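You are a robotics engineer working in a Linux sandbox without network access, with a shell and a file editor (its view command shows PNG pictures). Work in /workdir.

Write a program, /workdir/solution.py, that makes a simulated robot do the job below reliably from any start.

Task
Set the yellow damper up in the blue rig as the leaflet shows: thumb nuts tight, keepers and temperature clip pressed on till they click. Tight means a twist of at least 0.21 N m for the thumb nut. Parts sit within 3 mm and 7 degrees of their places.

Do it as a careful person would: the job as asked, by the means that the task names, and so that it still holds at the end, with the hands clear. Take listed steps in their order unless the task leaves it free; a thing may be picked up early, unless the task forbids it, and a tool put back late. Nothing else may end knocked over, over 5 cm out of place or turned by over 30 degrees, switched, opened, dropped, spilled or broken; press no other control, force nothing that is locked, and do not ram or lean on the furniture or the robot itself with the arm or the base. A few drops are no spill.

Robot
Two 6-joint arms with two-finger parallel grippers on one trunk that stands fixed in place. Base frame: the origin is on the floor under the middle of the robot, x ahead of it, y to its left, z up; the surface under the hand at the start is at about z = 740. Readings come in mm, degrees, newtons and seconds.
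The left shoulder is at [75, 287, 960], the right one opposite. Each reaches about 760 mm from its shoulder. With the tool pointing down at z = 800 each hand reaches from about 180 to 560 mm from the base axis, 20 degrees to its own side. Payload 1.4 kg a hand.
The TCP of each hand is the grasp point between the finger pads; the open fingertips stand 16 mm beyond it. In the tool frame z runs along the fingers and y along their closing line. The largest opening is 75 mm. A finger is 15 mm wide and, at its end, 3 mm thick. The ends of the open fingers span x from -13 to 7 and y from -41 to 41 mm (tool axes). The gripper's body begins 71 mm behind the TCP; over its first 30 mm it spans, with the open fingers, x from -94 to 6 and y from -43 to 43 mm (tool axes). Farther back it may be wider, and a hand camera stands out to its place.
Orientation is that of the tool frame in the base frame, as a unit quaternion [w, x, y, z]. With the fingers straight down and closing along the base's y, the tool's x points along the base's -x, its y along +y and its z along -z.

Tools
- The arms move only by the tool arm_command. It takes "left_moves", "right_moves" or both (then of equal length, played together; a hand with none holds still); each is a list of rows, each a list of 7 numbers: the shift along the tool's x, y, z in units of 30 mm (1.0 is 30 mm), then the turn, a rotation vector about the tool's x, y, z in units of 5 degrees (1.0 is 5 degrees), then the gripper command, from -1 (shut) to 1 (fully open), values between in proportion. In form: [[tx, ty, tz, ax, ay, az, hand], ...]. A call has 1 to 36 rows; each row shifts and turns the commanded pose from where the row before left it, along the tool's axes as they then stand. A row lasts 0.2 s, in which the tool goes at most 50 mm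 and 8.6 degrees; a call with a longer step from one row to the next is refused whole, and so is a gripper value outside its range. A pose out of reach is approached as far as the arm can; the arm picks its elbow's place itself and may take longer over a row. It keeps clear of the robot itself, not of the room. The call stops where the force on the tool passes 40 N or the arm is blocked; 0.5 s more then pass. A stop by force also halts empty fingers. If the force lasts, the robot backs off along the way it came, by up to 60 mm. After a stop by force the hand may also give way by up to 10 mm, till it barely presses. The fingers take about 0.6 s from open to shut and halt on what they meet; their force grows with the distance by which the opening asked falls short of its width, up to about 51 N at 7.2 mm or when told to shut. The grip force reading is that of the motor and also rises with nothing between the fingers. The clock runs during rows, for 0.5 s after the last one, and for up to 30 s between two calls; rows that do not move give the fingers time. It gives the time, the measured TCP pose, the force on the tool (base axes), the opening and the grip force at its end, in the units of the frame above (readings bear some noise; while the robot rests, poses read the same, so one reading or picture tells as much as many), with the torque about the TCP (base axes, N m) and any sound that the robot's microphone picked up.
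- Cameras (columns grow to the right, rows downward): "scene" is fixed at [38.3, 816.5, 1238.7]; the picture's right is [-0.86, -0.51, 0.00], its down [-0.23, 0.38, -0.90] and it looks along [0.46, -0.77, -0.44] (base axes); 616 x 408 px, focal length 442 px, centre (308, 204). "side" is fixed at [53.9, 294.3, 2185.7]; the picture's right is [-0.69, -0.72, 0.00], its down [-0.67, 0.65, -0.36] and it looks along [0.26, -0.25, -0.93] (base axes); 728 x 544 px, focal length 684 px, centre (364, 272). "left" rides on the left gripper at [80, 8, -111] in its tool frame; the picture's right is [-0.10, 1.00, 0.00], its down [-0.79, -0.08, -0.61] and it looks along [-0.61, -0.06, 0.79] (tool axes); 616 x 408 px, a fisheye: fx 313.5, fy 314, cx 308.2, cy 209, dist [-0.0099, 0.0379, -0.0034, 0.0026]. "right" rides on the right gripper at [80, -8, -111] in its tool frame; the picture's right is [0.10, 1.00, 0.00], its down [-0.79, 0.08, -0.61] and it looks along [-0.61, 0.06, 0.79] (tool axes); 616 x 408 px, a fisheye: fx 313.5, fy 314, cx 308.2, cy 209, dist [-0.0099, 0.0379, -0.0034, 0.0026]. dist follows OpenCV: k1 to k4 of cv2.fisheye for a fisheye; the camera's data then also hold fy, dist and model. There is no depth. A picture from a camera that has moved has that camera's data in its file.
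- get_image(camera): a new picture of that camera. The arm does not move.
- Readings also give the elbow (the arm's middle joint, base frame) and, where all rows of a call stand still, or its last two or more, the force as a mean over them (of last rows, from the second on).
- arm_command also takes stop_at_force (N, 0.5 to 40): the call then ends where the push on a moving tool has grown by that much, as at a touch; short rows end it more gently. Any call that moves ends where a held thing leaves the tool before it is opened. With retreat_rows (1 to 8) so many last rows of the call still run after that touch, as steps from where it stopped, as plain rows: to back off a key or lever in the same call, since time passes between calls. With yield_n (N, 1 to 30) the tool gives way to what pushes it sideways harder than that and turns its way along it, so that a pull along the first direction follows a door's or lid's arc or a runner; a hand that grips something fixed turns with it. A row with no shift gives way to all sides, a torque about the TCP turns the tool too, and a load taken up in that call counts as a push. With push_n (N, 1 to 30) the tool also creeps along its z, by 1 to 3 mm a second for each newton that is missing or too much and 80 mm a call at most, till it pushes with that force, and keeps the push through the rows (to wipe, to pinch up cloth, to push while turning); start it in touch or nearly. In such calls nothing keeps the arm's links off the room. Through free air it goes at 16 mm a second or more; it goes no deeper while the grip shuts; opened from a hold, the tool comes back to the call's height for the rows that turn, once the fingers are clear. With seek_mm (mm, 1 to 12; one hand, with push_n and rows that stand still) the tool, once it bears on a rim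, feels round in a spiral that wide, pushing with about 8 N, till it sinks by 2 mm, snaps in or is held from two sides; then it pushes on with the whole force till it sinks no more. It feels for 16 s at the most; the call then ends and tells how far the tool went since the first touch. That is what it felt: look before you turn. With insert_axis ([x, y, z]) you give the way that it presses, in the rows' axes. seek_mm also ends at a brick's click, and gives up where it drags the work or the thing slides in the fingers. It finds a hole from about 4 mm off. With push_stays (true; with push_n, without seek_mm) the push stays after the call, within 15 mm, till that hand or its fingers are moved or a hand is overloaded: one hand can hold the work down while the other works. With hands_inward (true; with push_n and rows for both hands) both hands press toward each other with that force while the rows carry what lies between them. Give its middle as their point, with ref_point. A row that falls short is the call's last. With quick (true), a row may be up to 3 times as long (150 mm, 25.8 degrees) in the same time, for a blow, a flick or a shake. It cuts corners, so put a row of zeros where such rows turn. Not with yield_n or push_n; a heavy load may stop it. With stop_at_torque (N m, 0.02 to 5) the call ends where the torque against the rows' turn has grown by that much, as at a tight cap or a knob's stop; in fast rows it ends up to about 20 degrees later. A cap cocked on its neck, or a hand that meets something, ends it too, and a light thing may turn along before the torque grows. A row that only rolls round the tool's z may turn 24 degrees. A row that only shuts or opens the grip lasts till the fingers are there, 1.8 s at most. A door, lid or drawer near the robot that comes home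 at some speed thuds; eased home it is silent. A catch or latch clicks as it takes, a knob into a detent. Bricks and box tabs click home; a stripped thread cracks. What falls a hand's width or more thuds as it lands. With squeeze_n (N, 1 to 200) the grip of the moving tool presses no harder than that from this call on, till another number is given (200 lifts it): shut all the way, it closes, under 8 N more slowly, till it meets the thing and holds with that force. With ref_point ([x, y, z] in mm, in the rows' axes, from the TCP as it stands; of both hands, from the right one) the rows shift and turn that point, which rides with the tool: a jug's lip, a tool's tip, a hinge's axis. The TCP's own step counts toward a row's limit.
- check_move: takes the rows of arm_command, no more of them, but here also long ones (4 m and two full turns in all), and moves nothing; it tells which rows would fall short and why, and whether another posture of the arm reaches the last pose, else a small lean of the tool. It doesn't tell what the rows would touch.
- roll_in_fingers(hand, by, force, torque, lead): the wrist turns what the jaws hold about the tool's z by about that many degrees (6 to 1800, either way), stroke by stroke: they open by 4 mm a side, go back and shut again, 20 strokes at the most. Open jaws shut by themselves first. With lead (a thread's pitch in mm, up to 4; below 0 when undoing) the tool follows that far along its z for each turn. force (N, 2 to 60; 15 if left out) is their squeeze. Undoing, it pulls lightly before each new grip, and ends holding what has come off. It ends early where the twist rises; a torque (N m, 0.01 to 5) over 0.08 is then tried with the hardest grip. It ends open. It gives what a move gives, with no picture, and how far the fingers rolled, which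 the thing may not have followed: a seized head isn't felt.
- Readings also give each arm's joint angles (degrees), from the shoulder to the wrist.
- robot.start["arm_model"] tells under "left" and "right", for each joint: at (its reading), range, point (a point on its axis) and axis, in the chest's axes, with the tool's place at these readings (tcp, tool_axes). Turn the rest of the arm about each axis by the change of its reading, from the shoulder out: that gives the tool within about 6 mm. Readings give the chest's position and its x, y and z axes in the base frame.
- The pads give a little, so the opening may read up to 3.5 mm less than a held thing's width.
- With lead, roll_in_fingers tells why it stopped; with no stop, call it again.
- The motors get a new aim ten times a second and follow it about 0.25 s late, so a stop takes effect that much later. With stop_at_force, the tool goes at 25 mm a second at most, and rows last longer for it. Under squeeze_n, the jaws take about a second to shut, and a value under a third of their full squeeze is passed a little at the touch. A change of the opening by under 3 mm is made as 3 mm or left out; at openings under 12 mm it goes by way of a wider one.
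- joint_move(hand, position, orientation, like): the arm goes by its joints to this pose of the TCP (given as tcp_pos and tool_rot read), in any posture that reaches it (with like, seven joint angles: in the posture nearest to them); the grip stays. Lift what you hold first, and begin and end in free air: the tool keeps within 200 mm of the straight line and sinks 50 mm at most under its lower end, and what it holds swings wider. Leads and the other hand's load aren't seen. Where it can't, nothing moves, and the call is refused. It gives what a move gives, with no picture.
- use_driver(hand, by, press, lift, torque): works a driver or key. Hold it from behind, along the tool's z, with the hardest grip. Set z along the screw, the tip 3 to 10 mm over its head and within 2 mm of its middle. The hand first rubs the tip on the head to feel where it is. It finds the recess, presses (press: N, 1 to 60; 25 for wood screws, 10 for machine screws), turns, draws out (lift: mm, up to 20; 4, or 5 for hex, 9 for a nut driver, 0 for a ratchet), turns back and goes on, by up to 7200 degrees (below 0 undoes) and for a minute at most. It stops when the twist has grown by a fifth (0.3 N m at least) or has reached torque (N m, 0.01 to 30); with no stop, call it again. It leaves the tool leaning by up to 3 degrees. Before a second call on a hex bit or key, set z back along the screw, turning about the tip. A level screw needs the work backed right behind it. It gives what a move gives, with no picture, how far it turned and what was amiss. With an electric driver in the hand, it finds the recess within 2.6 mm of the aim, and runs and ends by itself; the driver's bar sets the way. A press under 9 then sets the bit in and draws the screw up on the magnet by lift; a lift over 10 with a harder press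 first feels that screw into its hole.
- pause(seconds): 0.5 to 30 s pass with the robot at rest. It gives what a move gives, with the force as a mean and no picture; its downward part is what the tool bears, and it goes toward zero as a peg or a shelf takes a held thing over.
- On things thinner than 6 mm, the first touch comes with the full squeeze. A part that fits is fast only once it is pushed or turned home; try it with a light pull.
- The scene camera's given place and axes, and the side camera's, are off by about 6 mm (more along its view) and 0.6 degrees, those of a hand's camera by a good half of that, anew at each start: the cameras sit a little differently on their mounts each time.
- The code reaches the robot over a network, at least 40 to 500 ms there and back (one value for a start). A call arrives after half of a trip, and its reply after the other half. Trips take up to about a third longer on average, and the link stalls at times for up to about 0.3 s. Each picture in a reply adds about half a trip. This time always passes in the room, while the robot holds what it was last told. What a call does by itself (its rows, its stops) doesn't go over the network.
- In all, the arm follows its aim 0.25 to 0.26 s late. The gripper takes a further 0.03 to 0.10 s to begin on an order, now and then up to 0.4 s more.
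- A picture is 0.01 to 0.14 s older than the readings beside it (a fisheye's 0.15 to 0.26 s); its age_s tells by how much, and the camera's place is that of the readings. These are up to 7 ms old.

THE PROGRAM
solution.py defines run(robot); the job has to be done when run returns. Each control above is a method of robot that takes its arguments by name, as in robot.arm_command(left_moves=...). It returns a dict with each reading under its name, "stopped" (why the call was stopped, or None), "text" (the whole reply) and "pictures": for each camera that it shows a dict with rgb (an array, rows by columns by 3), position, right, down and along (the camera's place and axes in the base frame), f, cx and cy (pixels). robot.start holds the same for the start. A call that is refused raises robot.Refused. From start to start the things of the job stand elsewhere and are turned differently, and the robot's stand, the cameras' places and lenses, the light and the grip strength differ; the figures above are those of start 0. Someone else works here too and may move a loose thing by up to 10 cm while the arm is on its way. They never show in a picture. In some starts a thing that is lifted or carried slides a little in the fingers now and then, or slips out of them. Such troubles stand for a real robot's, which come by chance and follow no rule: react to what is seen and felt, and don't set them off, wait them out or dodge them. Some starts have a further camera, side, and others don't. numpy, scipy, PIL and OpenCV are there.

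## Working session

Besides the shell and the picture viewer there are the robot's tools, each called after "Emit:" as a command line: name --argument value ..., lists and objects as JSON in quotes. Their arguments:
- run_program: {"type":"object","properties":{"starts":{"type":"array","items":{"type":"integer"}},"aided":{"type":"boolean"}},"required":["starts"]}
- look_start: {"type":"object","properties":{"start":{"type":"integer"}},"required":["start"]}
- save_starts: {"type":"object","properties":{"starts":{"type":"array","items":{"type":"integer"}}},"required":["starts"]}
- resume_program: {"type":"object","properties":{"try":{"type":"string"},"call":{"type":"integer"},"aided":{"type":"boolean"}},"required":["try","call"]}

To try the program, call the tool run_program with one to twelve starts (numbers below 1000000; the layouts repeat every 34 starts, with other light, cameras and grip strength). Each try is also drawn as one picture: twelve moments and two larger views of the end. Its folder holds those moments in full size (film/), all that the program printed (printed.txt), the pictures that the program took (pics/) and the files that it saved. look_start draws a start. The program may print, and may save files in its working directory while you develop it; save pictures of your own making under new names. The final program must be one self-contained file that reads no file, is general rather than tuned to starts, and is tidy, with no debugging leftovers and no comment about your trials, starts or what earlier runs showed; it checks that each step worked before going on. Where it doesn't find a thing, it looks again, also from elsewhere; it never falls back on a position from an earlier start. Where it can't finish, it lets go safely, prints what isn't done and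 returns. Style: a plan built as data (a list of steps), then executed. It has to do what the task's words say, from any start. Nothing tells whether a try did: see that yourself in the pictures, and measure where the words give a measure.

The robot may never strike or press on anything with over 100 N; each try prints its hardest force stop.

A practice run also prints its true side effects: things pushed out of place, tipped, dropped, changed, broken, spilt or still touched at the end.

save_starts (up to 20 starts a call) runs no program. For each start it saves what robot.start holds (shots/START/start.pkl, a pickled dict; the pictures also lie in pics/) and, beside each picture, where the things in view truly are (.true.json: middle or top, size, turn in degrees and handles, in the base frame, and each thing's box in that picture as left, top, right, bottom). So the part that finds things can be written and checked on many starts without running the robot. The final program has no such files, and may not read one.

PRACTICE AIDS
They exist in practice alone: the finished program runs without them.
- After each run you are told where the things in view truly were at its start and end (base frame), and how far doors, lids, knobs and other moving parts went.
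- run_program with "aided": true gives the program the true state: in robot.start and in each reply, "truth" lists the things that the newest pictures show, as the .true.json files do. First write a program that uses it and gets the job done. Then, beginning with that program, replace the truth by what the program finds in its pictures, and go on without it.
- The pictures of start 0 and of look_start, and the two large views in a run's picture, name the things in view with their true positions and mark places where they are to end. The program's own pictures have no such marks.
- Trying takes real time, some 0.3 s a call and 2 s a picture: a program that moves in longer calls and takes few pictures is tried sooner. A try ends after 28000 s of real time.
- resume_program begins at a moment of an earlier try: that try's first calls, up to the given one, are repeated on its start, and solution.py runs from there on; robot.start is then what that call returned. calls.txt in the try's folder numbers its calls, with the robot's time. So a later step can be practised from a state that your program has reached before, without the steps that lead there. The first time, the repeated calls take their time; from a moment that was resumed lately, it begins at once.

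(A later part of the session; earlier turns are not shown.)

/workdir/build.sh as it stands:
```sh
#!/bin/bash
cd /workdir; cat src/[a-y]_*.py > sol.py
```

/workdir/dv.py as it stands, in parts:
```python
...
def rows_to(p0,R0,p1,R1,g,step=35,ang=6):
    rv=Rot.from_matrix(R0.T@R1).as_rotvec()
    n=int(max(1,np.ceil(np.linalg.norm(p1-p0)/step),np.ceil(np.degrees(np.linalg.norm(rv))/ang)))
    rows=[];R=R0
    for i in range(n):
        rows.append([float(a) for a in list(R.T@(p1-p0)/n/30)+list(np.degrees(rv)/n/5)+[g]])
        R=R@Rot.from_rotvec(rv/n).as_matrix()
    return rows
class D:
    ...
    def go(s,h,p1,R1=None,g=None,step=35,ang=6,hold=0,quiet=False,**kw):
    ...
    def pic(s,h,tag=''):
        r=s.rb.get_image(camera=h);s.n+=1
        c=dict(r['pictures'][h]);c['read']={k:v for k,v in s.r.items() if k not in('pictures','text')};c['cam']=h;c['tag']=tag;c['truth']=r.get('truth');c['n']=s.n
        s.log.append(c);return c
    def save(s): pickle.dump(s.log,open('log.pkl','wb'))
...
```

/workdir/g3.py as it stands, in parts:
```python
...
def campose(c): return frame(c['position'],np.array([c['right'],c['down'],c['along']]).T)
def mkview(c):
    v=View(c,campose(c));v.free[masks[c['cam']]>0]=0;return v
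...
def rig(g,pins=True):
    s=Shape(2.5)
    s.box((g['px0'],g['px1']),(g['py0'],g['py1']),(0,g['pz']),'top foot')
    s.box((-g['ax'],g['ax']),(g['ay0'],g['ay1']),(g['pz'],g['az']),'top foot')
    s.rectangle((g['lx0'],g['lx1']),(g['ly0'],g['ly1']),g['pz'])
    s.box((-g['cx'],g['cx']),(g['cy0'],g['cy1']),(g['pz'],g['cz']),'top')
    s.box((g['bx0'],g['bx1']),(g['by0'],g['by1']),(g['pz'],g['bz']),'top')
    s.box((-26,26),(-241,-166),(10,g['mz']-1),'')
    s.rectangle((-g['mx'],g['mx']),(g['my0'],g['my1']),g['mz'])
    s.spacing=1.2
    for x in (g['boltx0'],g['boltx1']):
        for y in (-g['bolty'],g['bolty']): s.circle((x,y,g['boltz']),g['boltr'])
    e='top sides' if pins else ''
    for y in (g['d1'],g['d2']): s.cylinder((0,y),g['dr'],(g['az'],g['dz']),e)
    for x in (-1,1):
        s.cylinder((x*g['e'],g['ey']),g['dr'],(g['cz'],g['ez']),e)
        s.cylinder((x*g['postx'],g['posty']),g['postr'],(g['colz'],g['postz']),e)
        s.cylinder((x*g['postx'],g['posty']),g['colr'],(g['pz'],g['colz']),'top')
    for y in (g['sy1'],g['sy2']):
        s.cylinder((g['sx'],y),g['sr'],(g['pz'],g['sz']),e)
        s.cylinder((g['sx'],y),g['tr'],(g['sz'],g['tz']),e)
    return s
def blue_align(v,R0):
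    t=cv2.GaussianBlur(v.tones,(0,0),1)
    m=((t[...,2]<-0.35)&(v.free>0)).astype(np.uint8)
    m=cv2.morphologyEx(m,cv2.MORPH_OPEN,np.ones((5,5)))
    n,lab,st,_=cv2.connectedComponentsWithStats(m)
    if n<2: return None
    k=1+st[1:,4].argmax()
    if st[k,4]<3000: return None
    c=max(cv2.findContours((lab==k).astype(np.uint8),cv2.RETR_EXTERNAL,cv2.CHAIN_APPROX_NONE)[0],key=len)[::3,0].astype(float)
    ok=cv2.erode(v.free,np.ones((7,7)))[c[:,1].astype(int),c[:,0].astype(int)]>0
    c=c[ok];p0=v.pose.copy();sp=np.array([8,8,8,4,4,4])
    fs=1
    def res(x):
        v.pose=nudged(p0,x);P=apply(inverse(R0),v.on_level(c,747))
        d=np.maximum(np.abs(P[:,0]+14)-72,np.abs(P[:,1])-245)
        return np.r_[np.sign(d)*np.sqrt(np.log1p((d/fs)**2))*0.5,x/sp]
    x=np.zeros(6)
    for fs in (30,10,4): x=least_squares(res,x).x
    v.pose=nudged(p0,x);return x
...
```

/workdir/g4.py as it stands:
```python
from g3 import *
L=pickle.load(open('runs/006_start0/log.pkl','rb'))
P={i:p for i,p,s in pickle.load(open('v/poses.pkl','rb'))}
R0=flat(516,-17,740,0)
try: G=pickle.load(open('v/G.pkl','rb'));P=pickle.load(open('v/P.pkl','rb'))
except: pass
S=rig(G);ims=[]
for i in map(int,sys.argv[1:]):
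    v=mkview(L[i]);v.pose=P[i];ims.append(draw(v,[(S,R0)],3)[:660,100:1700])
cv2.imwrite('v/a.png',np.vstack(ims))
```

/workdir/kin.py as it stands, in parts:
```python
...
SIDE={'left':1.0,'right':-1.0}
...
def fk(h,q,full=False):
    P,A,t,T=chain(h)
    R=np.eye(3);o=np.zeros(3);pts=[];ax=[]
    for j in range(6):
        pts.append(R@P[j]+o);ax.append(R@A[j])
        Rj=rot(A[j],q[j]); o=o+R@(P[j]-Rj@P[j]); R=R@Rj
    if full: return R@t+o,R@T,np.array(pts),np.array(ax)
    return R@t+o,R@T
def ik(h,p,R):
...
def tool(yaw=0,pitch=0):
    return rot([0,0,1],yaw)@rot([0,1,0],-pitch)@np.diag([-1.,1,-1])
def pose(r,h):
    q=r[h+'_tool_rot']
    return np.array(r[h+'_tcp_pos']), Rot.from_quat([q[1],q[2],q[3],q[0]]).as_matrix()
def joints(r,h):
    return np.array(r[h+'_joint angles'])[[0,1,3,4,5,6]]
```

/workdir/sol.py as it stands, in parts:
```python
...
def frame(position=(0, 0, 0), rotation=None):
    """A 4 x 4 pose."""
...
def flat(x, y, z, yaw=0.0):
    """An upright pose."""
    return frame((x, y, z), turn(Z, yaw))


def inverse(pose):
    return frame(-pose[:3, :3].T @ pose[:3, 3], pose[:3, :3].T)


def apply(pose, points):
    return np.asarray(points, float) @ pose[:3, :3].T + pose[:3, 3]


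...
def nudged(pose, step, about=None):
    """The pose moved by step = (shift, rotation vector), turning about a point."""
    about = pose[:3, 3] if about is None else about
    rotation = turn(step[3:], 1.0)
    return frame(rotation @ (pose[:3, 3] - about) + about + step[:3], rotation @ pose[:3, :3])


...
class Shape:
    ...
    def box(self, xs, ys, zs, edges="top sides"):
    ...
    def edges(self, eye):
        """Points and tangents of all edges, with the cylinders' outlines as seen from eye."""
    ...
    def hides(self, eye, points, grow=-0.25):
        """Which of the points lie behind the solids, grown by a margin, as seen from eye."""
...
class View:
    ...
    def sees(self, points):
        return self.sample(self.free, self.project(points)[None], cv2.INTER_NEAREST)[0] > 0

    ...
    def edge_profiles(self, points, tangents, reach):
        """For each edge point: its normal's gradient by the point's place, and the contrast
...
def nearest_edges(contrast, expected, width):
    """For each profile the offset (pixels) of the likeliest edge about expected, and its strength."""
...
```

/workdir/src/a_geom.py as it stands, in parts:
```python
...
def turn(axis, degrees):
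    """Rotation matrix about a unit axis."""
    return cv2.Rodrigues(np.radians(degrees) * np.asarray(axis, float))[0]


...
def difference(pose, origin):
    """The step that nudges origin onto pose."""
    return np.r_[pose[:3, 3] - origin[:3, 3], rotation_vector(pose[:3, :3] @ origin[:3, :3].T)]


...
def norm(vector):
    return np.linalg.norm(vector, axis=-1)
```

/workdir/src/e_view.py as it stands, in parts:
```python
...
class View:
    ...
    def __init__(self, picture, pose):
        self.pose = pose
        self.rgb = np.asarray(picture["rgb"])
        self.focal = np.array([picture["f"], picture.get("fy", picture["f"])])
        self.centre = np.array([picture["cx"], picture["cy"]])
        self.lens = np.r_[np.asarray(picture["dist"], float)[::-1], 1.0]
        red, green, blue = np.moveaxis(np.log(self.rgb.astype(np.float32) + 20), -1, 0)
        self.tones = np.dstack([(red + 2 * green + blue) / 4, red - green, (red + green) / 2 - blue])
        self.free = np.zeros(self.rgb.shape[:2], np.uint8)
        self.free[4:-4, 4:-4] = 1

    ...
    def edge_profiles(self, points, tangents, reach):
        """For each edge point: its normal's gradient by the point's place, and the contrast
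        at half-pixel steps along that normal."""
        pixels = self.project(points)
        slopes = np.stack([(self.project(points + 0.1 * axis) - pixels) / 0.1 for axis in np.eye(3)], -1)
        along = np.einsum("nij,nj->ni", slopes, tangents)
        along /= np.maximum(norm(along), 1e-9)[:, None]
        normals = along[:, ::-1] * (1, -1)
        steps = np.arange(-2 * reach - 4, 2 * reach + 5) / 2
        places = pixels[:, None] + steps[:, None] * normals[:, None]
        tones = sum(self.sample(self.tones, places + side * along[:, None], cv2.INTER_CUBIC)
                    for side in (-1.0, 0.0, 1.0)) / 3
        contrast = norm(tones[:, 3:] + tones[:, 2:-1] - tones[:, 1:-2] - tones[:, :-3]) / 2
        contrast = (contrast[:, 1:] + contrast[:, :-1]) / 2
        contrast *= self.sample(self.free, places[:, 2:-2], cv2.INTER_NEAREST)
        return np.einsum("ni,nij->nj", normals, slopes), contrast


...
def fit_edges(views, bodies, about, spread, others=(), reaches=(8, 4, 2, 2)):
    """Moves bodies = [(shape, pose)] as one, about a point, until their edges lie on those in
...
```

View /workdir/v/a.png

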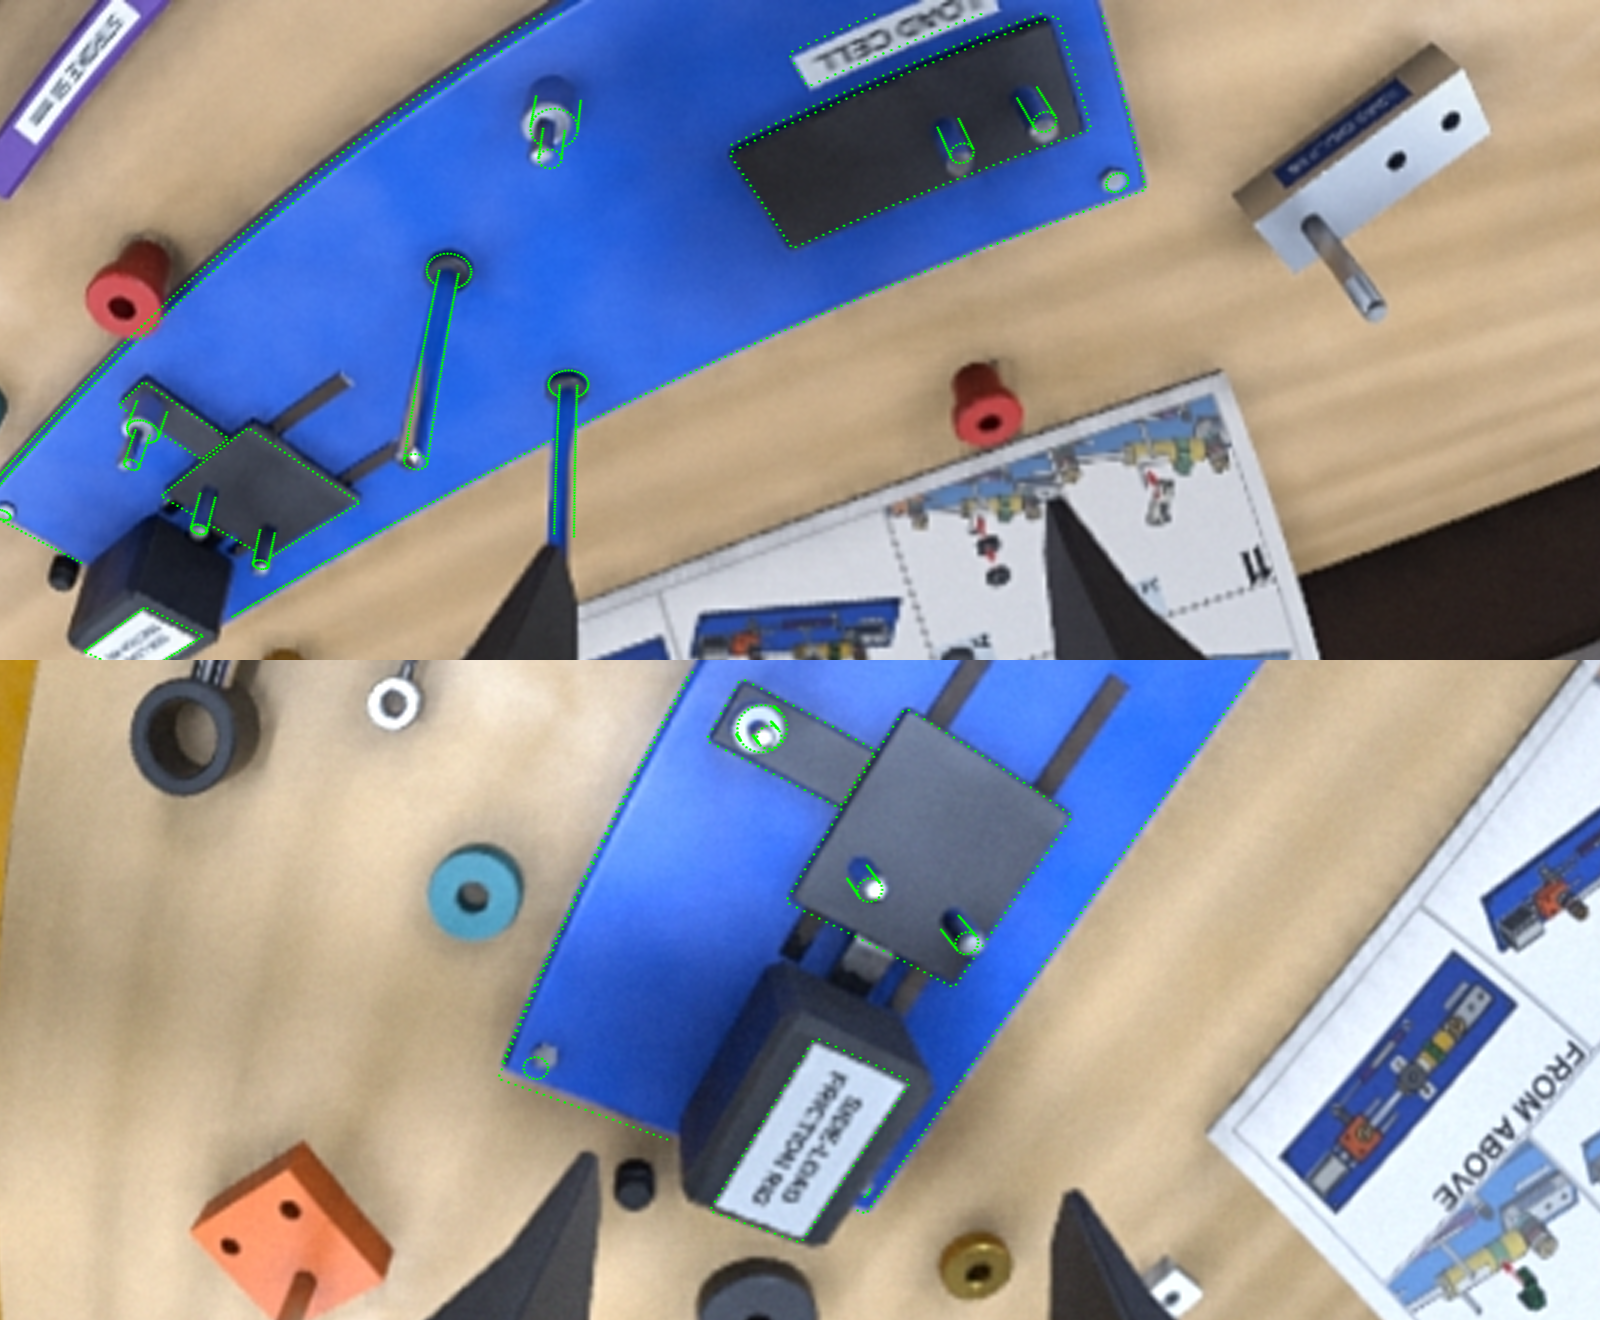

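```bash
cd /workdir; cat > ba.py <<'E'
from sol import *
def edges_world(S,pose,v):
    P,T=S.edges(apply(inverse(pose),v.pose[:3,3]));return apply(pose,P),T@pose[:3,:3].T
def bundle(views,build,G,pose,free,cam_spread,reaches,gs=3.0,cons=None,others=(),verbose=True):
    """refines G (dict) and each view's pose"""
    G=dict(G);G0=dict(G)
    for reach in reaches:
        S=build(G);Sd=[]
        for k in free:
            for e in (1e-3,-1e-3):
                s=build({**G,k:G[k]+e})
                if len(s.points)==len(S.points) and [len(o[0]) for o in s.outlines]==[len(o[0]) for o in S.outlines]: break
            Sd.append((s,e))
        H=np.eye(len(free))/gs**2;b=-np.array([G[k]-G0[k] for k in free])/gs**2;store=[];sup=[]
        for v in views:
            P,T=edges_world(S,pose,v);eye=v.pose[:3,3];back=inverse(pose)
            keep=v.sees(P);keep&=~S.hides(apply(back,eye),apply(back,P))
            if keep.sum()<10: store.append(None);continue
            g,con=v.edge_profiles(P[keep],T[keep],reach)
            off,st=nearest_edges(con,np.zeros(keep.sum()),max(reach/2,.8))
            w=st/(1+(off/max(reach/2,.8))**2)**2
            cols=[]
            for s,e in Sd:
                Pd=edges_world(s,pose,v)[0]
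                cols.append((((Pd-P)[keep]/e)*g).sum(1) if len(Pd)==len(P) else np.zeros(keep.sum()))
            A=np.array(cols).T
            c=P[keep].mean(0)
            B=np.c_[g,np.radians(np.cross(P[keep]-c,g))]
            Hb=(B.T*w)@B+np.diag(1/np.array(cam_spread,float)**2);Hab=(A.T*w)@B;bb=(B.T*w)@off
            H+=(A.T*w)@A-Hab@np.linalg.solve(Hb,Hab.T);b+=(A.T*w)@off-Hab@np.linalg.solve(Hb,bb)
            store.append((Hb,Hab,bb,c));sup.append(np.mean(st/(1+off**4)))
        for co,val in cons or []:
            a=np.array([co.get(k,0) for k in free],float);H+=1e4*np.outer(a,a);b+=1e4*a*(val-sum(c*G[k] for k,c in co.items()))
        dx=np.linalg.solve(H,b)
        for k,d in zip(free,dx): G[k]+=d
        for v,s in zip(views,store):
            if s: v.pose=inverse(nudged(frame(),np.linalg.solve(s[0],s[2]-s[1].T@dx),s[3]))@v.pose
    sd=np.sqrt(np.diag(np.linalg.inv(H)))
    if verbose: print('support',np.mean(sup).round(3),' '.join('%s=%.2f(%.2f)'%(k,G[k],s) for k,s in zip(free,sd)))
    return G
E
cat > g5.py <<'E'
from g3 import *
from ba import *
L=pickle.load(open('runs/006_start0/log.pkl','rb'))
P={i:p for i,p,s in pickle.load(open('v/poses.pkl','rb')) if s>0.6}
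R0=flat(516,-17,740,0)
views=[]
for i in P: v=mkview(L[i]);v.pose=P[i];views.append(v)
G.update(dz=35,sx=-63,py0=-243)
free=[k for k in G if k not in('pz','posty')]
G=bundle(views,rig,G,R0,free,[5,5,5,2,2,2],[6,6,5,5,4,4,3,3,3,2,2,2,2,2,2,2],cons=[({'sy1':1,'sy2':-1},200)])
pickle.dump(G,open('v/G.pkl','wb'));pickle.dump({i:v.pose for i,v in zip(P,views)},open('v/P.pkl','wb'))
E
time python3 g5.py; python3 g4.py 9 57
```

```text
support 0.759 px0=-87.89(0.05) px1=56.30(0.06) py0=-242.37(0.14) py1=246.40(0.14) ax=21.30(0.03) ay0=126.69(0.08) ay1=229.70(0.14) az=14.83(0.07) lx0=-40.34(0.06) lx1=-27.39(0.05) ly0=156.77(0.13) ly1=217.96(0.17) cx=30.21(0.04) cy0=-149.82(0.12) cy1=-81.99(0.08) cz=15.74(0.08) bx0=-75.19(0.10) bx1=-31.90(0.11) by0=-117.76(0.10) by1=-98.04(0.10) bz=15.97(0.10) boltx0=-76.15(0.09) boltx1=45.98(0.12) bolty=235.28(0.15) boltz=12.96(0.12) boltr=4.27(0.04) d1=214.17(0.12) d2=188.22(0.10) dr=3.81(0.02) dz=37.65(0.09) e=17.07(0.03) ey=-130.99(0.08) ez=38.27(0.10) postx=33.87(0.02) postr=3.38(0.01) postz=97.04(0.10) colr=7.53(0.03) colz=14.97(0.08) sx=-66.02(0.05) sy1=92.17(0.05) sy2=-107.83(0.05) sr=6.79(0.03) sz=30.16(0.09) tr=2.59(0.03) tz=47.37(0.12) mx=15.36(0.03) my0=-233.17(0.15) my1=-172.42(0.12) mz=59.57(0.09)
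real	0m21.704s
user	0m42.517s
sys	0m0.239s
```

View /workdir/v/a.png

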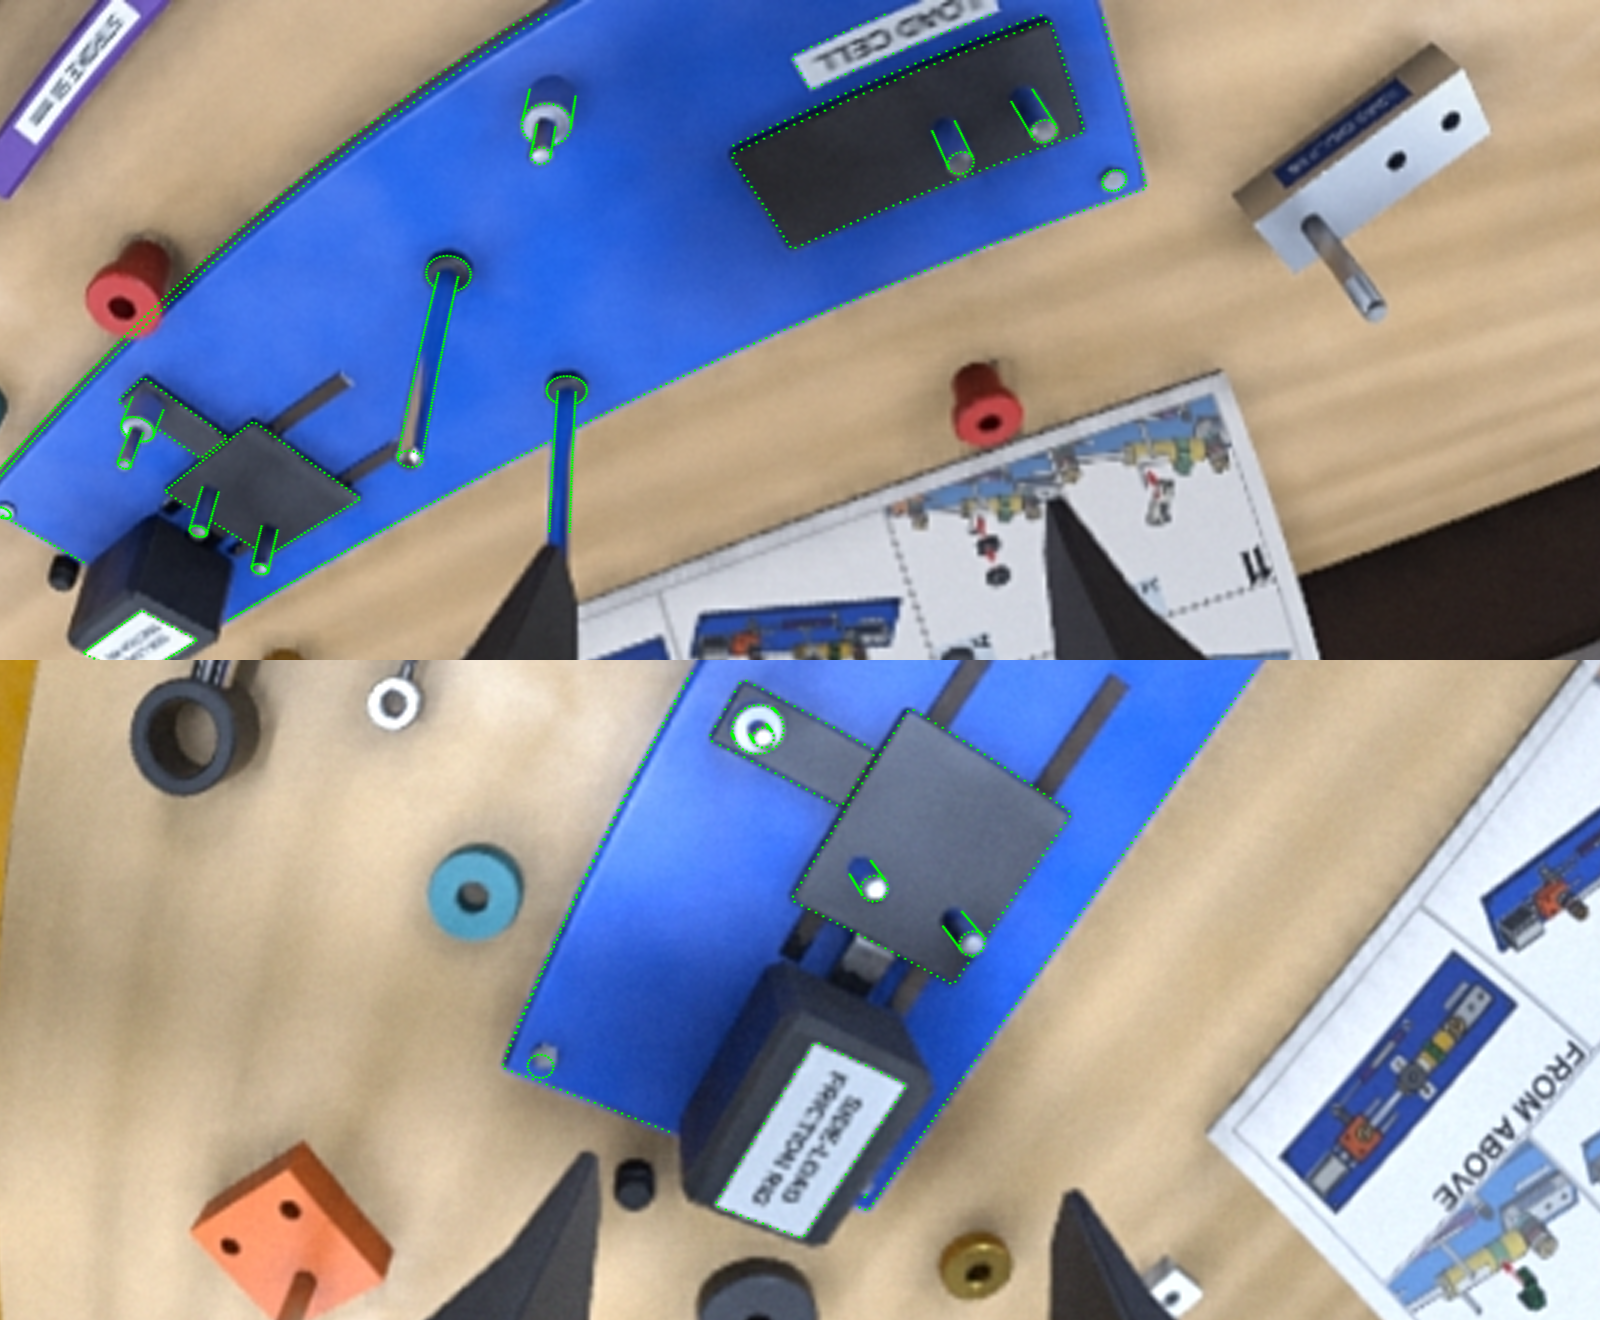

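```bash
cd /workdir; python3 - <<'E'
s=open('src/e_view.py').read()
s=s.replace("""        red, green, blue = np.moveaxis(np.log(self.rgb.astype(np.float32) + 20), -1, 0)
        self.tones = np.dstack([(red + 2 * green + blue) / 4, red - green, (red + green) / 2 - blue])
""","""        red, green, blue = np.moveaxis(self.rgb.astype(np.float32), -1, 0)
        self.tones = np.dstack([(red + 2 * green + blue) / 4, red - green, (red + green) / 2 - blue])
""")
s=s.replace("""        contrast = (contrast[:, 1:] + contrast[:, :-1]) / 2
""","""        contrast = (contrast[:, 1:] + contrast[:, :-1]) / (2 * tones[..., 0].mean(1, keepdims=True) + 60)
""")
open('src/e_view.py','w').write(s)
s=open('g3.py').read()
s=s.replace("t=cv2.GaussianBlur(v.tones,(0,0),1)","t=cv2.GaussianBlur(v.tones,(0,0),1);t=t/(t[...,:1]+20)")
s=s.replace("(0,g['pz']),'top foot')","(g.get('p0',0),g['pz']),'top foot')")
s=s.replace("(-g['bolty'],g['bolty'])","(g.get('bolty0',-232),g['bolty'])")
s=s.replace("s.box((-26,26),(-241,-166)","s.box((-28,28),(-243,-163)")
open('g3.py','w').write(s)
s=open('g5.py').read()
s=s.replace("G.update(dz=35,sx=-63,py0=-243)","G=pickle.load(open('v/G.pkl','rb'));G.update(p0=-1,bolty0=-232,boltx0=-78,bolty=236)")
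s=s.replace("P={i:p for i,p,s in pickle.load(open('v/poses.pkl','rb')) if s>0.6}","P=pickle.load(open('v/P.pkl','rb'))").replace("[6,6,5,5,4,4,3,3,3,2,2,2,2,2,2,2]","[4,4,3,3,3,2,2,2,2,2,2,2]")
open('g5.py','w').write(s)
E
./build.sh; export OMP_NUM_THREADS=1; python3 g5.py
cat > c1.py <<'E'
from g3 import *
L=pickle.load(open('runs/006_start0/log.pkl','rb'))
P=pickle.load(open('v/P.pkl','rb'));G=pickle.load(open('v/G.pkl','rb'));S=rig(G);R0=flat(516,-17,740,0)
MR={'left':[-28.4471,-31.3555,91.7581],'right':[-30.5768,-27.7167,81.0944]}
M={'left':frame([80.4,7.2,-111],turn(MR['left'],1)),'right':frame([80.6,-7.2,-111.6],turn(MR['right'],1))}
def torques(h,q):
    p,R,pts,ax=kin.fk(h,q,True)
    W=pts[4]
    masses=[(1.4,(pts[1]+pts[2])/2,1),(1.0,(pts[2]+pts[3])/2,2),(0.45,(pts[3]+W)/2,3),(0.4,W+R[:,2]*20,4),(0.7,W+R[:,2]*80,5)]
    return np.array([sum(ax[j]@np.cross((c-pts[j])/1000,[0,0,-9.81*m]) for m,c,k in masses if k>=j) for j in range(6)])
for h in ('left','right'):
    D=[]
    for i in P:
        c=L[i]
        if c['cam']!=h: continue
        v=mkview(c);v.pose=P[i]
        f=fit_edges([v],[(S,R0)],v.pose[:3,3],[8,8,8,3,3,3],reaches=(2,2))
        t=campose(c)@inverse(M[h]);q=kin.ik(h,t[:3,3],t[:3,:3])
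        D.append((q,torques(h,q),P[i],np.linalg.cholesky(np.linalg.inv(np.linalg.inv(f.information)*0.25+np.diag([.2,.2,.2,.04,.04,.04])**2)).T,i))
    for name,sp in (('off+sag',[3]*6+[1e-4,1,1,2,2,2]+[1e-4]*6+[3,3,3,.4,.4,.4]+[10,10,5,.5,.5,1]),('+lash',[3]*6+[1e-4,1,1,2,2,2]+[1e-4]*4+[1,1]+[3,3,3,.4,.4,.4]+[10,10,5,.5,.5,1])):
        sp=np.array(sp)
        def errs(x):
            out=[]
            for q,tau,pose,Wt,i in D:
                p,R=kin.fk(h,q+x[:6]+x[6:12]*tau+x[12:18]*np.tanh(tau/0.05))
                out.append(difference(nudged(frame(),x[24:],R0[:3,3])@pose,frame(p,R)@nudged(M[h],x[18:24])))
            return np.array(out)
        def res(x): return np.r_[np.concatenate([d[3]@e for d,e in zip(D,errs(x))]),x/sp]
        r=least_squares(res,np.zeros(30),x_scale=sp,loss='soft_l1');x=r.x
        print(h,name,'cost',r.cost.round(1),'off',x[:6],'sag',x[6:12],'lash',x[12:18],'mount',x[18:24],'rig',x[24:],'rms',np.sqrt((errs(x)**2).mean(0)))
    for d,e in list(zip(D,errs(x)))[:12]: print(d[4],d[0].round(0),d[1].round(1),e)
E
python3 c1.py
```

```text
support 0.739 px0=-88.01(0.05) px1=57.49(0.06) py0=-243.14(0.14) py1=247.02(0.14) ax=22.16(0.03) ay0=126.20(0.08) ay1=230.28(0.14) az=15.57(0.07) lx0=-39.64(0.06) lx1=-27.17(0.06) ly0=157.07(0.15) ly1=218.11(0.20) cx=31.26(0.04) cy0=-150.43(0.12) cy1=-81.95(0.08) cz=15.99(0.08) bx0=-75.18(0.09) bx1=-31.80(0.10) by0=-118.09(0.11) by1=-97.84(0.10) bz=16.42(0.10) boltx0=-76.06(0.08) boltx1=45.96(0.11) bolty=235.17(0.15) boltz=14.21(0.10) boltr=4.05(0.04) d1=214.24(0.11) d2=188.17(0.10) dr=3.82(0.02) dz=38.61(0.09) e=17.09(0.03) ey=-131.05(0.08) ez=38.93(0.10) postx=33.96(0.02) postr=3.70(0.01) postz=97.85(0.10) colr=7.99(0.03) colz=15.96(0.08) sx=-65.99(0.04) sy1=92.09(0.05) sy2=-107.91(0.05) sr=6.69(0.03) sz=30.59(0.09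) tr=2.78(0.03) tz=47.51(0.11) mx=15.20(0.03) my0=-233.03(0.15) my1=-172.65(0.12) mz=60.06(0.09) p0=9.35(0.12) bolty0=-230.86(0.15)
left off+sag cost 221.4 off [ 0.39 -0.68  1.21 -1.51  1.83  1.04] sag [ 0.    0.04  0.01  0.49  0.95 -0.  ] lash [ 0. -0.  0.  0.  0.  0.] mount [-2.1   3.63  6.4   0.16 -0.31 -0.12] rig [-0.52 -3.57 -2.97 -0.02  0.68  0.31] rms [1.29 1.07 0.5  0.12 0.24 0.2 ]
left +lash cost 219.8 off [ 0.35 -0.67  1.22 -1.53  1.83  1.03] sag [0.   0.03 0.   0.47 0.47 0.  ] lash [-0.   -0.    0.    0.    0.09 -0.  ] mount [-2.1   3.63  6.19  0.17 -0.28 -0.12] rig [-0.08 -3.44 -2.41 -0.06  0.64  0.33] rms [1.29 1.05 0.52 0.12 0.24 0.2 ]
0 [ 9. 45. 57. 81. 90. 99.] [ 0.  10.9  5.  -0.1  0.  -0. ] [ 4.32  2.2   0.29 -0.22  0.68  0.14]
1 [ 15.  38.  72.  61. 106.  59.] [ 0.  10.5  5.3  0.3 -0.2 -0. ] [ 2.24 -0.67  0.2   0.04  0.55  0.53]
2 [ 21.  18. 101.  33. 110.  22.] [ 0.   8.2  5.6  0.7 -0.2 -0. ] [-0.41 -0.72  0.08  0.01  0.    0.33]
3 [ 22.  36.  73.  73. 110.  97.] [ 0.   9.9  5.  -0.1 -0.2  0. ] [ 1.72 -0.1   0.27  0.06  0.29  0.17]
4 [ 34.  29.  90.  47. 121.  73.] [ 0.   9.3  5.3  0.4 -0.3  0. ] [ 0.92 -0.37  0.42 -0.03  0.33  0.16]
5 [ 13.  38.  74.  65.  55. -76.] [ 0.  10.3  5.1  0.1  0.4  0. ] [ 0.22 -0.07  0.81  0.06  0.05 -0.04]
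6 [ 31.  49.  48.  70.  73. -47.] [ 0.  11.8  5.4  0.3  0.2  0. ] [ 0.07  0.39  0.21 -0.02 -0.25 -0.11]
7 [ 27.  59.  32.  76.  73. -56.] [ 0.  12.5  5.3  0.3  0.2  0. ] [-0.82 -0.82 -0.5  -0.06  0.05 -0.04]
8 [18. 25. 84. 51. 92. -3.] [ 0.   9.2  5.6  0.5 -0.  -0. ] [-0.24 -1.16 -0.02 -0.06 -0.01 -0.37]
9 [26. 28. 78. 54. 96.  4.] [ 0.   9.6  5.6  0.6 -0.1  0. ] [-0.04  0.53  0.23 -0.03 -0.12  0.09]
10 [11. 47. 52. 78. 88. 35.] [ 0.  11.3  5.1  0.1  0.   0. ] [-1.02  0.43 -0.14 -0.13 -0.09 -0.35]
11 [27. 26. 93. 28. 94.  4.] [ 0.   9.4  5.8  0.9 -0.   0. ] [ 0.03  0.61 -0.39 -0.04 -0.04  0.2 ]
right off+sag cost 168.4 off [ 0.46 -2.85 -0.12 -2.28 -0.5  -0.58] sag [ 0.    0.15 -0.14  0.47  0.55  0.  ] lash [ 0. -0. -0. -0.  0. -0.] mount [ 0.55 -1.61 -1.16 -0.26 -0.52  0.04] rig [10.1  -0.53 13.97  0.05  0.2   0.63] rms [0.82 1.16 0.41 0.15 0.15 0.15]
right +lash cost 164.7 off [ 0.39 -3.07 -0.05 -2.17 -0.51 -0.61] sag [ 0.    0.16 -0.15  0.47 -0.28 -0.  ] lash [ 0.   -0.   -0.   -0.    0.15 -0.  ] mount [ 0.61 -1.63 -1.36 -0.27 -0.51  0.04] rig [10.09 -1.07 15.4   0.08  0.16  0.6 ] rms [0.84 1.1  0.4  0.16 0.15 0.15]
47 [ 25.  48.  51.  62.  81. -10.] [ 0.  11.8  5.6  0.5  0.1 -0. ] [-1.56 -1.01 -0.58  0.   -0.36 -0.04]
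48 [ 20.  42.  60.  63.  59. -67.] [ 0.  11.1  5.5  0.4  0.3  0. ] [ 0.81  1.41  0.35 -0.18  0.09  0.07]
49 [ 17.  39.  74.  62.  96. -47.] [ 0.  10.5  5.2  0.2 -0.1 -0. ] [-0.04  0.86  0.03  0.04  0.11  0.29]
50 [21. 49. 50. 73. 88. 71.] [ 0.  11.6  5.3  0.2  0.  -0. ] [-0.44 -1.84 -0.02  0.04 -0.12 -0.05]
51 [ 26.  41.  63.  69. 108.  72.] [ 0.  10.8  5.3  0.2 -0.2 -0. ] [ 0.49 -0.35 -0.29  0.02  0.06 -0.05]
52 [ 39.  36.  74.  49. 118.  41.] [ 0.  10.5  5.6  0.5 -0.3  0. ] [-0.73  0.94 -0.69 -0.01  0.03 -0.14]
53 [ 9. 36. 73. 59. 97. 68.] [ 0.  10.4  5.4  0.3 -0.1 -0. ] [ 0.9   2.49  0.17 -0.49  0.06 -0.01]
54 [ 11.  44.  60.  74.  80. -60.] [ 0.  11.   5.1  0.   0.1  0. ] [-0.49 -2.09 -0.16  0.03 -0.16 -0.2 ]
55 [ 14.  41.  61.  74.  97. -29.] [ 0.  10.7  5.2  0.1 -0.1 -0. ] [ 0.99 -0.8  -0.47  0.04 -0.02 -0.1 ]
57 [10. 35. 72. 69. 90. 76.] [ 0.  10.   5.2  0.1 -0.   0. ] [-0.15  1.49  0.02 -0.31  0.03  0.22]
58 [  6.  35.  79.  42.  66. -45.] [ 0.  10.4  5.6  0.6  0.2  0. ] [0.57 0.22 0.06 0.07 0.19 0.07]
59 [ 19.  36.  72.  72. 109. 101.] [ 0.  10.   5.  -0.  -0.2 -0. ] [ 0.07 -0.49  0.5   0.17  0.04 -0.02]
```

```bash
cd /workdir
cat > solution.py <<'E'
import sys; sys.path.insert(0,'/workdir')
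from dv import *
def run(robot):
    d=D(robot);out=[]
    def both(qs,hold=0,g=1):
        kw={}
        for h in SIDE:
            p,R=fk(h,qs[h]); kw[h+'_moves']=rows_to(*d.cmd[h],p,R,g,45,8); d.cmd[h]=(p,R)
        n=max(len(v) for v in kw.values())+hold
        for v in kw.values(): v+=[[0]*6+[g]]*(n-len(v))
        r=d.r=robot.arm_command(**kw)
        out.append(({h:qs[h].copy() for h in qs},{k:v for k,v in r.items() if k not in('pictures','text')}))
    q0={h:ik(h,np.array([510,250*SIDE[h],900]),tool(0,10)) for h in SIDE}
    both(q0,5)
    b=np.array([.45,1.5,1.05,.75,.8,.65])
    for j in range(6):
        e=np.eye(6)[j]
        for x in [b[j]+.6+.12*i for i in range(14)]+[0]:
            both({h:q0[h]+x*e for h in SIDE})
    pickle.dump(out,open('fr.pkl','wb'))
    q0={h:ik(h,np.array([330,330*SIDE[h],860]),tool(0,-15)) for h in SIDE}
    both(q0,5)
    for g in (1,.6,.2,-.2,-.6,-1):
        both(q0,6,g)
        print(g,d.r['left_grip_width'],d.r['right_grip_width'],d.r['left_finger_force'])
        for h in SIDE: d.pic(h,g)
    d.save()
    h='right';d.g[h]=-1
    d.go(h,[280,-440,860],tool(),hold=3)
    d.go(h,[280,-440,785],hold=3)
    d.go(h,[280,-440,730],step=3,stop_at_force=5)
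    print(d.r['text'][:700])
    def raw(rows,**kw):
        r=robot.arm_command(right_moves=rows,**kw);print(r['right_tcp_pos'],r['right_tool_rot'],r['right_ft_force'],r['stopped']);return r
    raw([[0,0,0,0,0,0,-1]]*3)
    raw([[0,0,-1,0,0,0,-1]]+[[0,0,0,0,0,0,-1]]*3)
    raw([[0,0,1,0,0,0,-1]]+[[0,0,0,0,0,0,-1]]*3)
    r=raw([[0,0,0,0,0,0,-1]]*20,push_n=15)
    raw([[0,0,0,0,0,0,-1]]*3)
    raw([[0,0,-2/3,0,0,0,-1]]*3+[[0,0,0,0,0,0,-1]]*3)
    print(robot.check_move(right_moves=[[0,0,0,0,0,0,-1]])['text'])
    t=time.time();r=robot.joint_move(hand='right',position=[280,-440,830],orientation=[0,0,1,0]);print(r['right_tcp_pos'],r['time_s'],r['text'][-300:])
E
```

```text
(no output)
```

Emit:
run_program --starts '[6]'

```text
start 6: the program ran to its end; ended at 110 s after 121 calls; force stops 0; side effects: none; picture: runs/007_start6/film.png
truly, at the start (base frame, mm): load cell middle [658.0, 495.0, 775.0], turned 91.0 degrees; crosshead block middle [494.0, -315.0, 775.0], turned 174.0 degrees; test damper middle [372.0, 131.0, 758.0], turned -95.0 degrees; eye spacer middle [342.0, 468.0, 746.0], turned 122.0 degrees; eye bush middle [431.0, 319.0, 753.0], turned -178.0 degrees; eye washer middle [566.0, 485.0, 760.0], turned -78.0 degrees; load weight middle [411.0, -190.0, 747.0], turned 78.0 degrees; eye spacer middle [426.0, -86.0, 746.0], turned 143.0 degrees; eye bush middle [400.0, -353.0, 753.0], turned -84.0 degrees; eye washer middle [579.0, 426.0, 760.0], turned -78.0 degrees; load weight middle [340.0, -111.0, 747.0], turned -102.0 degrees; stroke sensor middle [435.0, 104.0, 748.0], turned -85.0 degrees; load saddle middle [671.0, -154.0, 762.0], turned -37.0 degrees; thumb nut middle [302.0, 87.0, 748.0], turned 58.0 degrees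; sensor keeper middle [567.0, 543.0, 747.0], turned -163.0 degrees; thumb nut middle [526.0, -209.0, 748.0], turned 79.0 degrees
truly, at the end (base frame, mm): load cell middle [658.0, 495.0, 775.0], turned 91.0 degrees; crosshead block middle [494.0, -315.0, 775.0], turned 174.0 degrees; test damper middle [372.0, 131.0, 758.0], turned -95.0 degrees; eye spacer middle [342.0, 468.0, 746.0], turned 122.0 degrees; eye bush middle [431.0, 319.0, 753.0], turned -178.0 degrees; eye washer middle [566.0, 485.0, 760.0], turned -78.0 degrees; load weight middle [411.0, -190.0, 747.0], turned 78.0 degrees; eye spacer middle [426.0, -86.0, 746.0], turned 143.0 degrees; eye bush middle [400.0, -353.0, 753.0], turned -84.0 degrees; eye washer middle [579.0, 426.0, 760.0], turned -78.0 degrees; load weight middle [340.0, -111.0, 747.0], turned -102.0 degrees; stroke sensor middle [435.0, 104.0, 748.0], turned -85.0 degrees; load saddle middle [671.0, -154.0, 762.0], turned -37.0 degrees; thumb nut middle [302.0, 87.0, 748.0], turned 58.0 degrees; sensor keeper middle [567.0, 543.0, 747.0], turned -163.0 degrees; thumb nut middle [526.0, -209.0, 748.0], turned 79.0 degrees
1 74.9 74.9 0.0
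0.6 60.2 60.2 0.1
0.2 45.1 45.1 0.1
-0.2 30.1 30.1 0.1
-0.6 15.0 15.0 0.0
-1 0.0 0.0 44.0
13 right cmd [ 280. -440.  860.] err [-0.6 -1.3 -3. ] [ 0.23  1.38 -0.46] F [3.1, -1.4, -0.7] w 0.0 None
14 right cmd [ 280. -440.  785.] err [ 1.1 -2.   4.7] [-0.57 -0.11 -0.46] F [0.4, 0.4, 1.4] w 0.0 None
15 right cmd [ 280. -440.  730.] err [ 1.7 -3.  26.4] [-0.69 -0.11 -0.46] F [0.1, 1.0, 5.0] w 0.0 stopped in row 16 (right hand): the force on the tool changed by as much as was asked; the commanded pose now lies on the row's line, as far along as the tool got
time_s: 97.3
left_tcp_pos: [330.7, 326.8, 856.4]
left_tool_rot: [-0.136, -0.003, 0.991, -0.003]
left_ft_force: [0.5, -0.5, -1.2]
left_wrist_torque: [0.0, 0.0, 0.01]
left_grip_width: 0.0
left_finger_force: 43.4
left_joint angles: [-4.5, 30.2, 0.0, 99.9, 65.4, 90.8, -4.1]
left_elbow: [212.0, 312.1, 1188.0]
right_tcp_pos: [281.7, -443.0, 756.4]
right_tool_rot: [0.001, 0.004, 1.0, -0.006]
right_ft_force: [0.1, 1.0, 5.0]
right_wrist_torque: [0.01, -0.04, 0.0]
right_grip_width: 0.0
right_finger_force: 44.7
right_joint angles: [-28.1, 27.7, 0.0, 127.4, 24.5, 90.6, -27.7]
right_elbow: [186.1, -366.9, 1193.9]
right joints allow a turn about the tool's z of: [150.0, -90.0]
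chest position: [-0.1, 0.2, 
[281.7, -443.0, 756.5] [0.0, 0.004, 1.0, -0.006] [0.0, -0.1, 2.0] None
[276.9, -439.9, 780.8] [-0.008, 0.003, 1.0, -0.002] [-0.1, 0.6, -1.1] None
[285.4, -444.0, 761.0] [0.004, 0.003, 1.0, -0.008] [-1.0, -0.7, 1.9] None
[285.6, -444.4, 755.6] [0.003, 0.003, 1.0, -0.008] [-2.3, 2.2, 16.9] None
[285.6, -444.5, 755.6] [0.003, 0.003, 1.0, -0.008] [-1.8, 1.0, 15.8] None
[277.9, -440.0, 790.4] [-0.009, 0.003, 1.0, -0.002] [0.2, -0.4, -1.4] None
every row is in reach
[280.7, -442.3, 822.5] 109.6 0.0, -0.2]
right_wrist_torque: [-0.03, -0.01, -0.03]
right_grip_width: 0.0
right_finger_force: 44.0
right_joint angles: [-28.0, 16.8, 0.0, 123.5, 39.3, 90.5, -27.6]
right_elbow: [145.0, -345.0, 1212.9]
chest position: [-0.1, 0.1, 959.9]
chest axes: [[1.0, 0.0, 0.0], [0.0, 1.0, 0.0], [0.0, 0.0, 1.0]]
```

```bash
cd /workdir; cat > f1.py <<'E'
import pickle,glob,cv2
from kin import *
np.set_printoptions(suppress=True,precision=2,linewidth=200)
out=pickle.load(open(sorted(glob.glob('runs/*/fr.pkl'))[-1],'rb'))
for h in SIDE:
  Q=[]
  for qs,r in out:
    q=joints(r,h);p,R,pts,ax=fk(h,q,True);J=np.radians(np.cross(ax,p-pts)).T
    Q.append(q+np.linalg.solve(J.T@J/.01+np.eye(6)/.0025,J.T@(pose(r,h)[0]-p)/.01))
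  Q=np.array(Q)
  for j in range(6):
    k=1+15*j
    print(h,j,'step',np.diff(Q[k:k+14,j]),'lag',np.round(out[k+13][0][h][j]-Q[k+13,j],2))
    print('   mm',np.linalg.norm(np.diff([pose(r,h)[0] for _,r in out[k:k+14]],axis=0),axis=1))
E
python3 f1.py
```

```text
left 0 step [0.09 0.11 0.16 0.03 0.27 0.1  0.21 0.18 0.05 0.06 0.07 0.15 0.02] lag 0.63
   mm [0.77 0.93 1.2  0.3  2.12 0.81 1.7  1.45 0.5  0.46 0.5  1.22 0.2 ]
left 1 step [ 0.01  0.22  0.13  0.6  -0.    0.    0.33  0.18  0.    0.01  0.    0.06 -0.  ] lag 1.6
   mm [0.14 1.41 1.05 4.24 0.1  0.14 1.7  1.   0.3  0.24 0.14 0.46 0.22]
left 2 step [ 0.32  0.55  0.11  0.01  0.31  0.08  0.51  0.    0.    0.1   0.09 -0.14  0.14] lag 0.26
   mm [2.06 2.64 0.42 0.1  1.96 0.24 2.65 0.1  0.1  0.37 0.42 0.32 1.33]
left 3 step [ 0.19  0.11  0.21  0.01  0.    0.26  0.    0.1   0.17  0.14  0.15 -0.04  0.45] lag 0.7
   mm [0.76 0.55 0.93 0.14 0.1  1.14 0.1  0.46 0.68 0.81 0.41 0.22 1.72]
left 4 step [ 0.31  0.01 -0.02  0.1   0.23  0.07  0.1   0.09  0.21  0.11  0.1   0.    0.29] lag 0.73
   mm [1.24 0.2  0.2  0.37 0.51 0.42 0.42 0.1  0.94 0.5  0.5  0.1  0.63]
left 5 step [ 0.1   0.3   0.2   0.1  -0.01  0.    0.71  0.   -0.    0.   -0.01  0.41  0.2 ] lag 0.46
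   mm [0.22 0.24 0.55 0.1  0.24 0.14 0.92 0.17 0.1  0.   0.73 0.2  0.61]
right 0 step [0.1  0.16 0.14 0.14 0.14 0.13 0.21 0.04 0.01 0.03 0.13 0.3  0.04] lag 0.46
   mm [0.81 1.34 1.32 1.01 1.24 1.05 1.98 0.44 0.14 0.79 1.17 1.82 0.2 ]
right 1 step [ 0.08  0.06  0.42 -0.   -0.04  0.16  0.12 -0.04  0.05 -0.01  0.36  0.01 -0.02] lag 1.59
   mm [0.63 1.   2.92 0.1  0.1  0.99 0.95 0.1  0.1  0.17 2.62 0.14 0.14]
right 2 step [ 0.13  0.72  0.36  0.01  0.31  0.   -0.    0.22  0.04  0.03  0.09 -0.03  0.06] lag 0.63
   mm [0.93 4.13 1.97 0.1  1.9  0.2  0.1  1.28 0.3  0.   0.45 0.14 0.33]
right 3 step [ 0.15 -0.02  0.38  0.03  0.    0.14  0.06  0.    0.    0.    0.56  0.   -0.08] lag 0.67
   mm [0.77 0.14 1.35 0.37 0.1  0.57 0.36 0.1  0.1  0.1  2.01 0.46 0.1 ]
right 4 step [0.31 0.1  0.18 0.1  0.09 0.12 0.13 0.16 0.1  0.12 0.1  0.1  0.1 ] lag 1.02
   mm [1.5  0.22 0.35 0.42 0.14 0.76 0.22 0.37 0.33 0.71 0.42 0.44 0.32]
right 5 step [ 0.4   0.   -0.    0.3   0.09  0.11  0.    0.3   0.2   0.    0.1   0.2   0.1 ] lag 0.66
   mm [0.32 0.1  0.1  0.71 0.22 0.22 0.14 0.7  0.32 0.   0.68 0.5  0.1 ]
```

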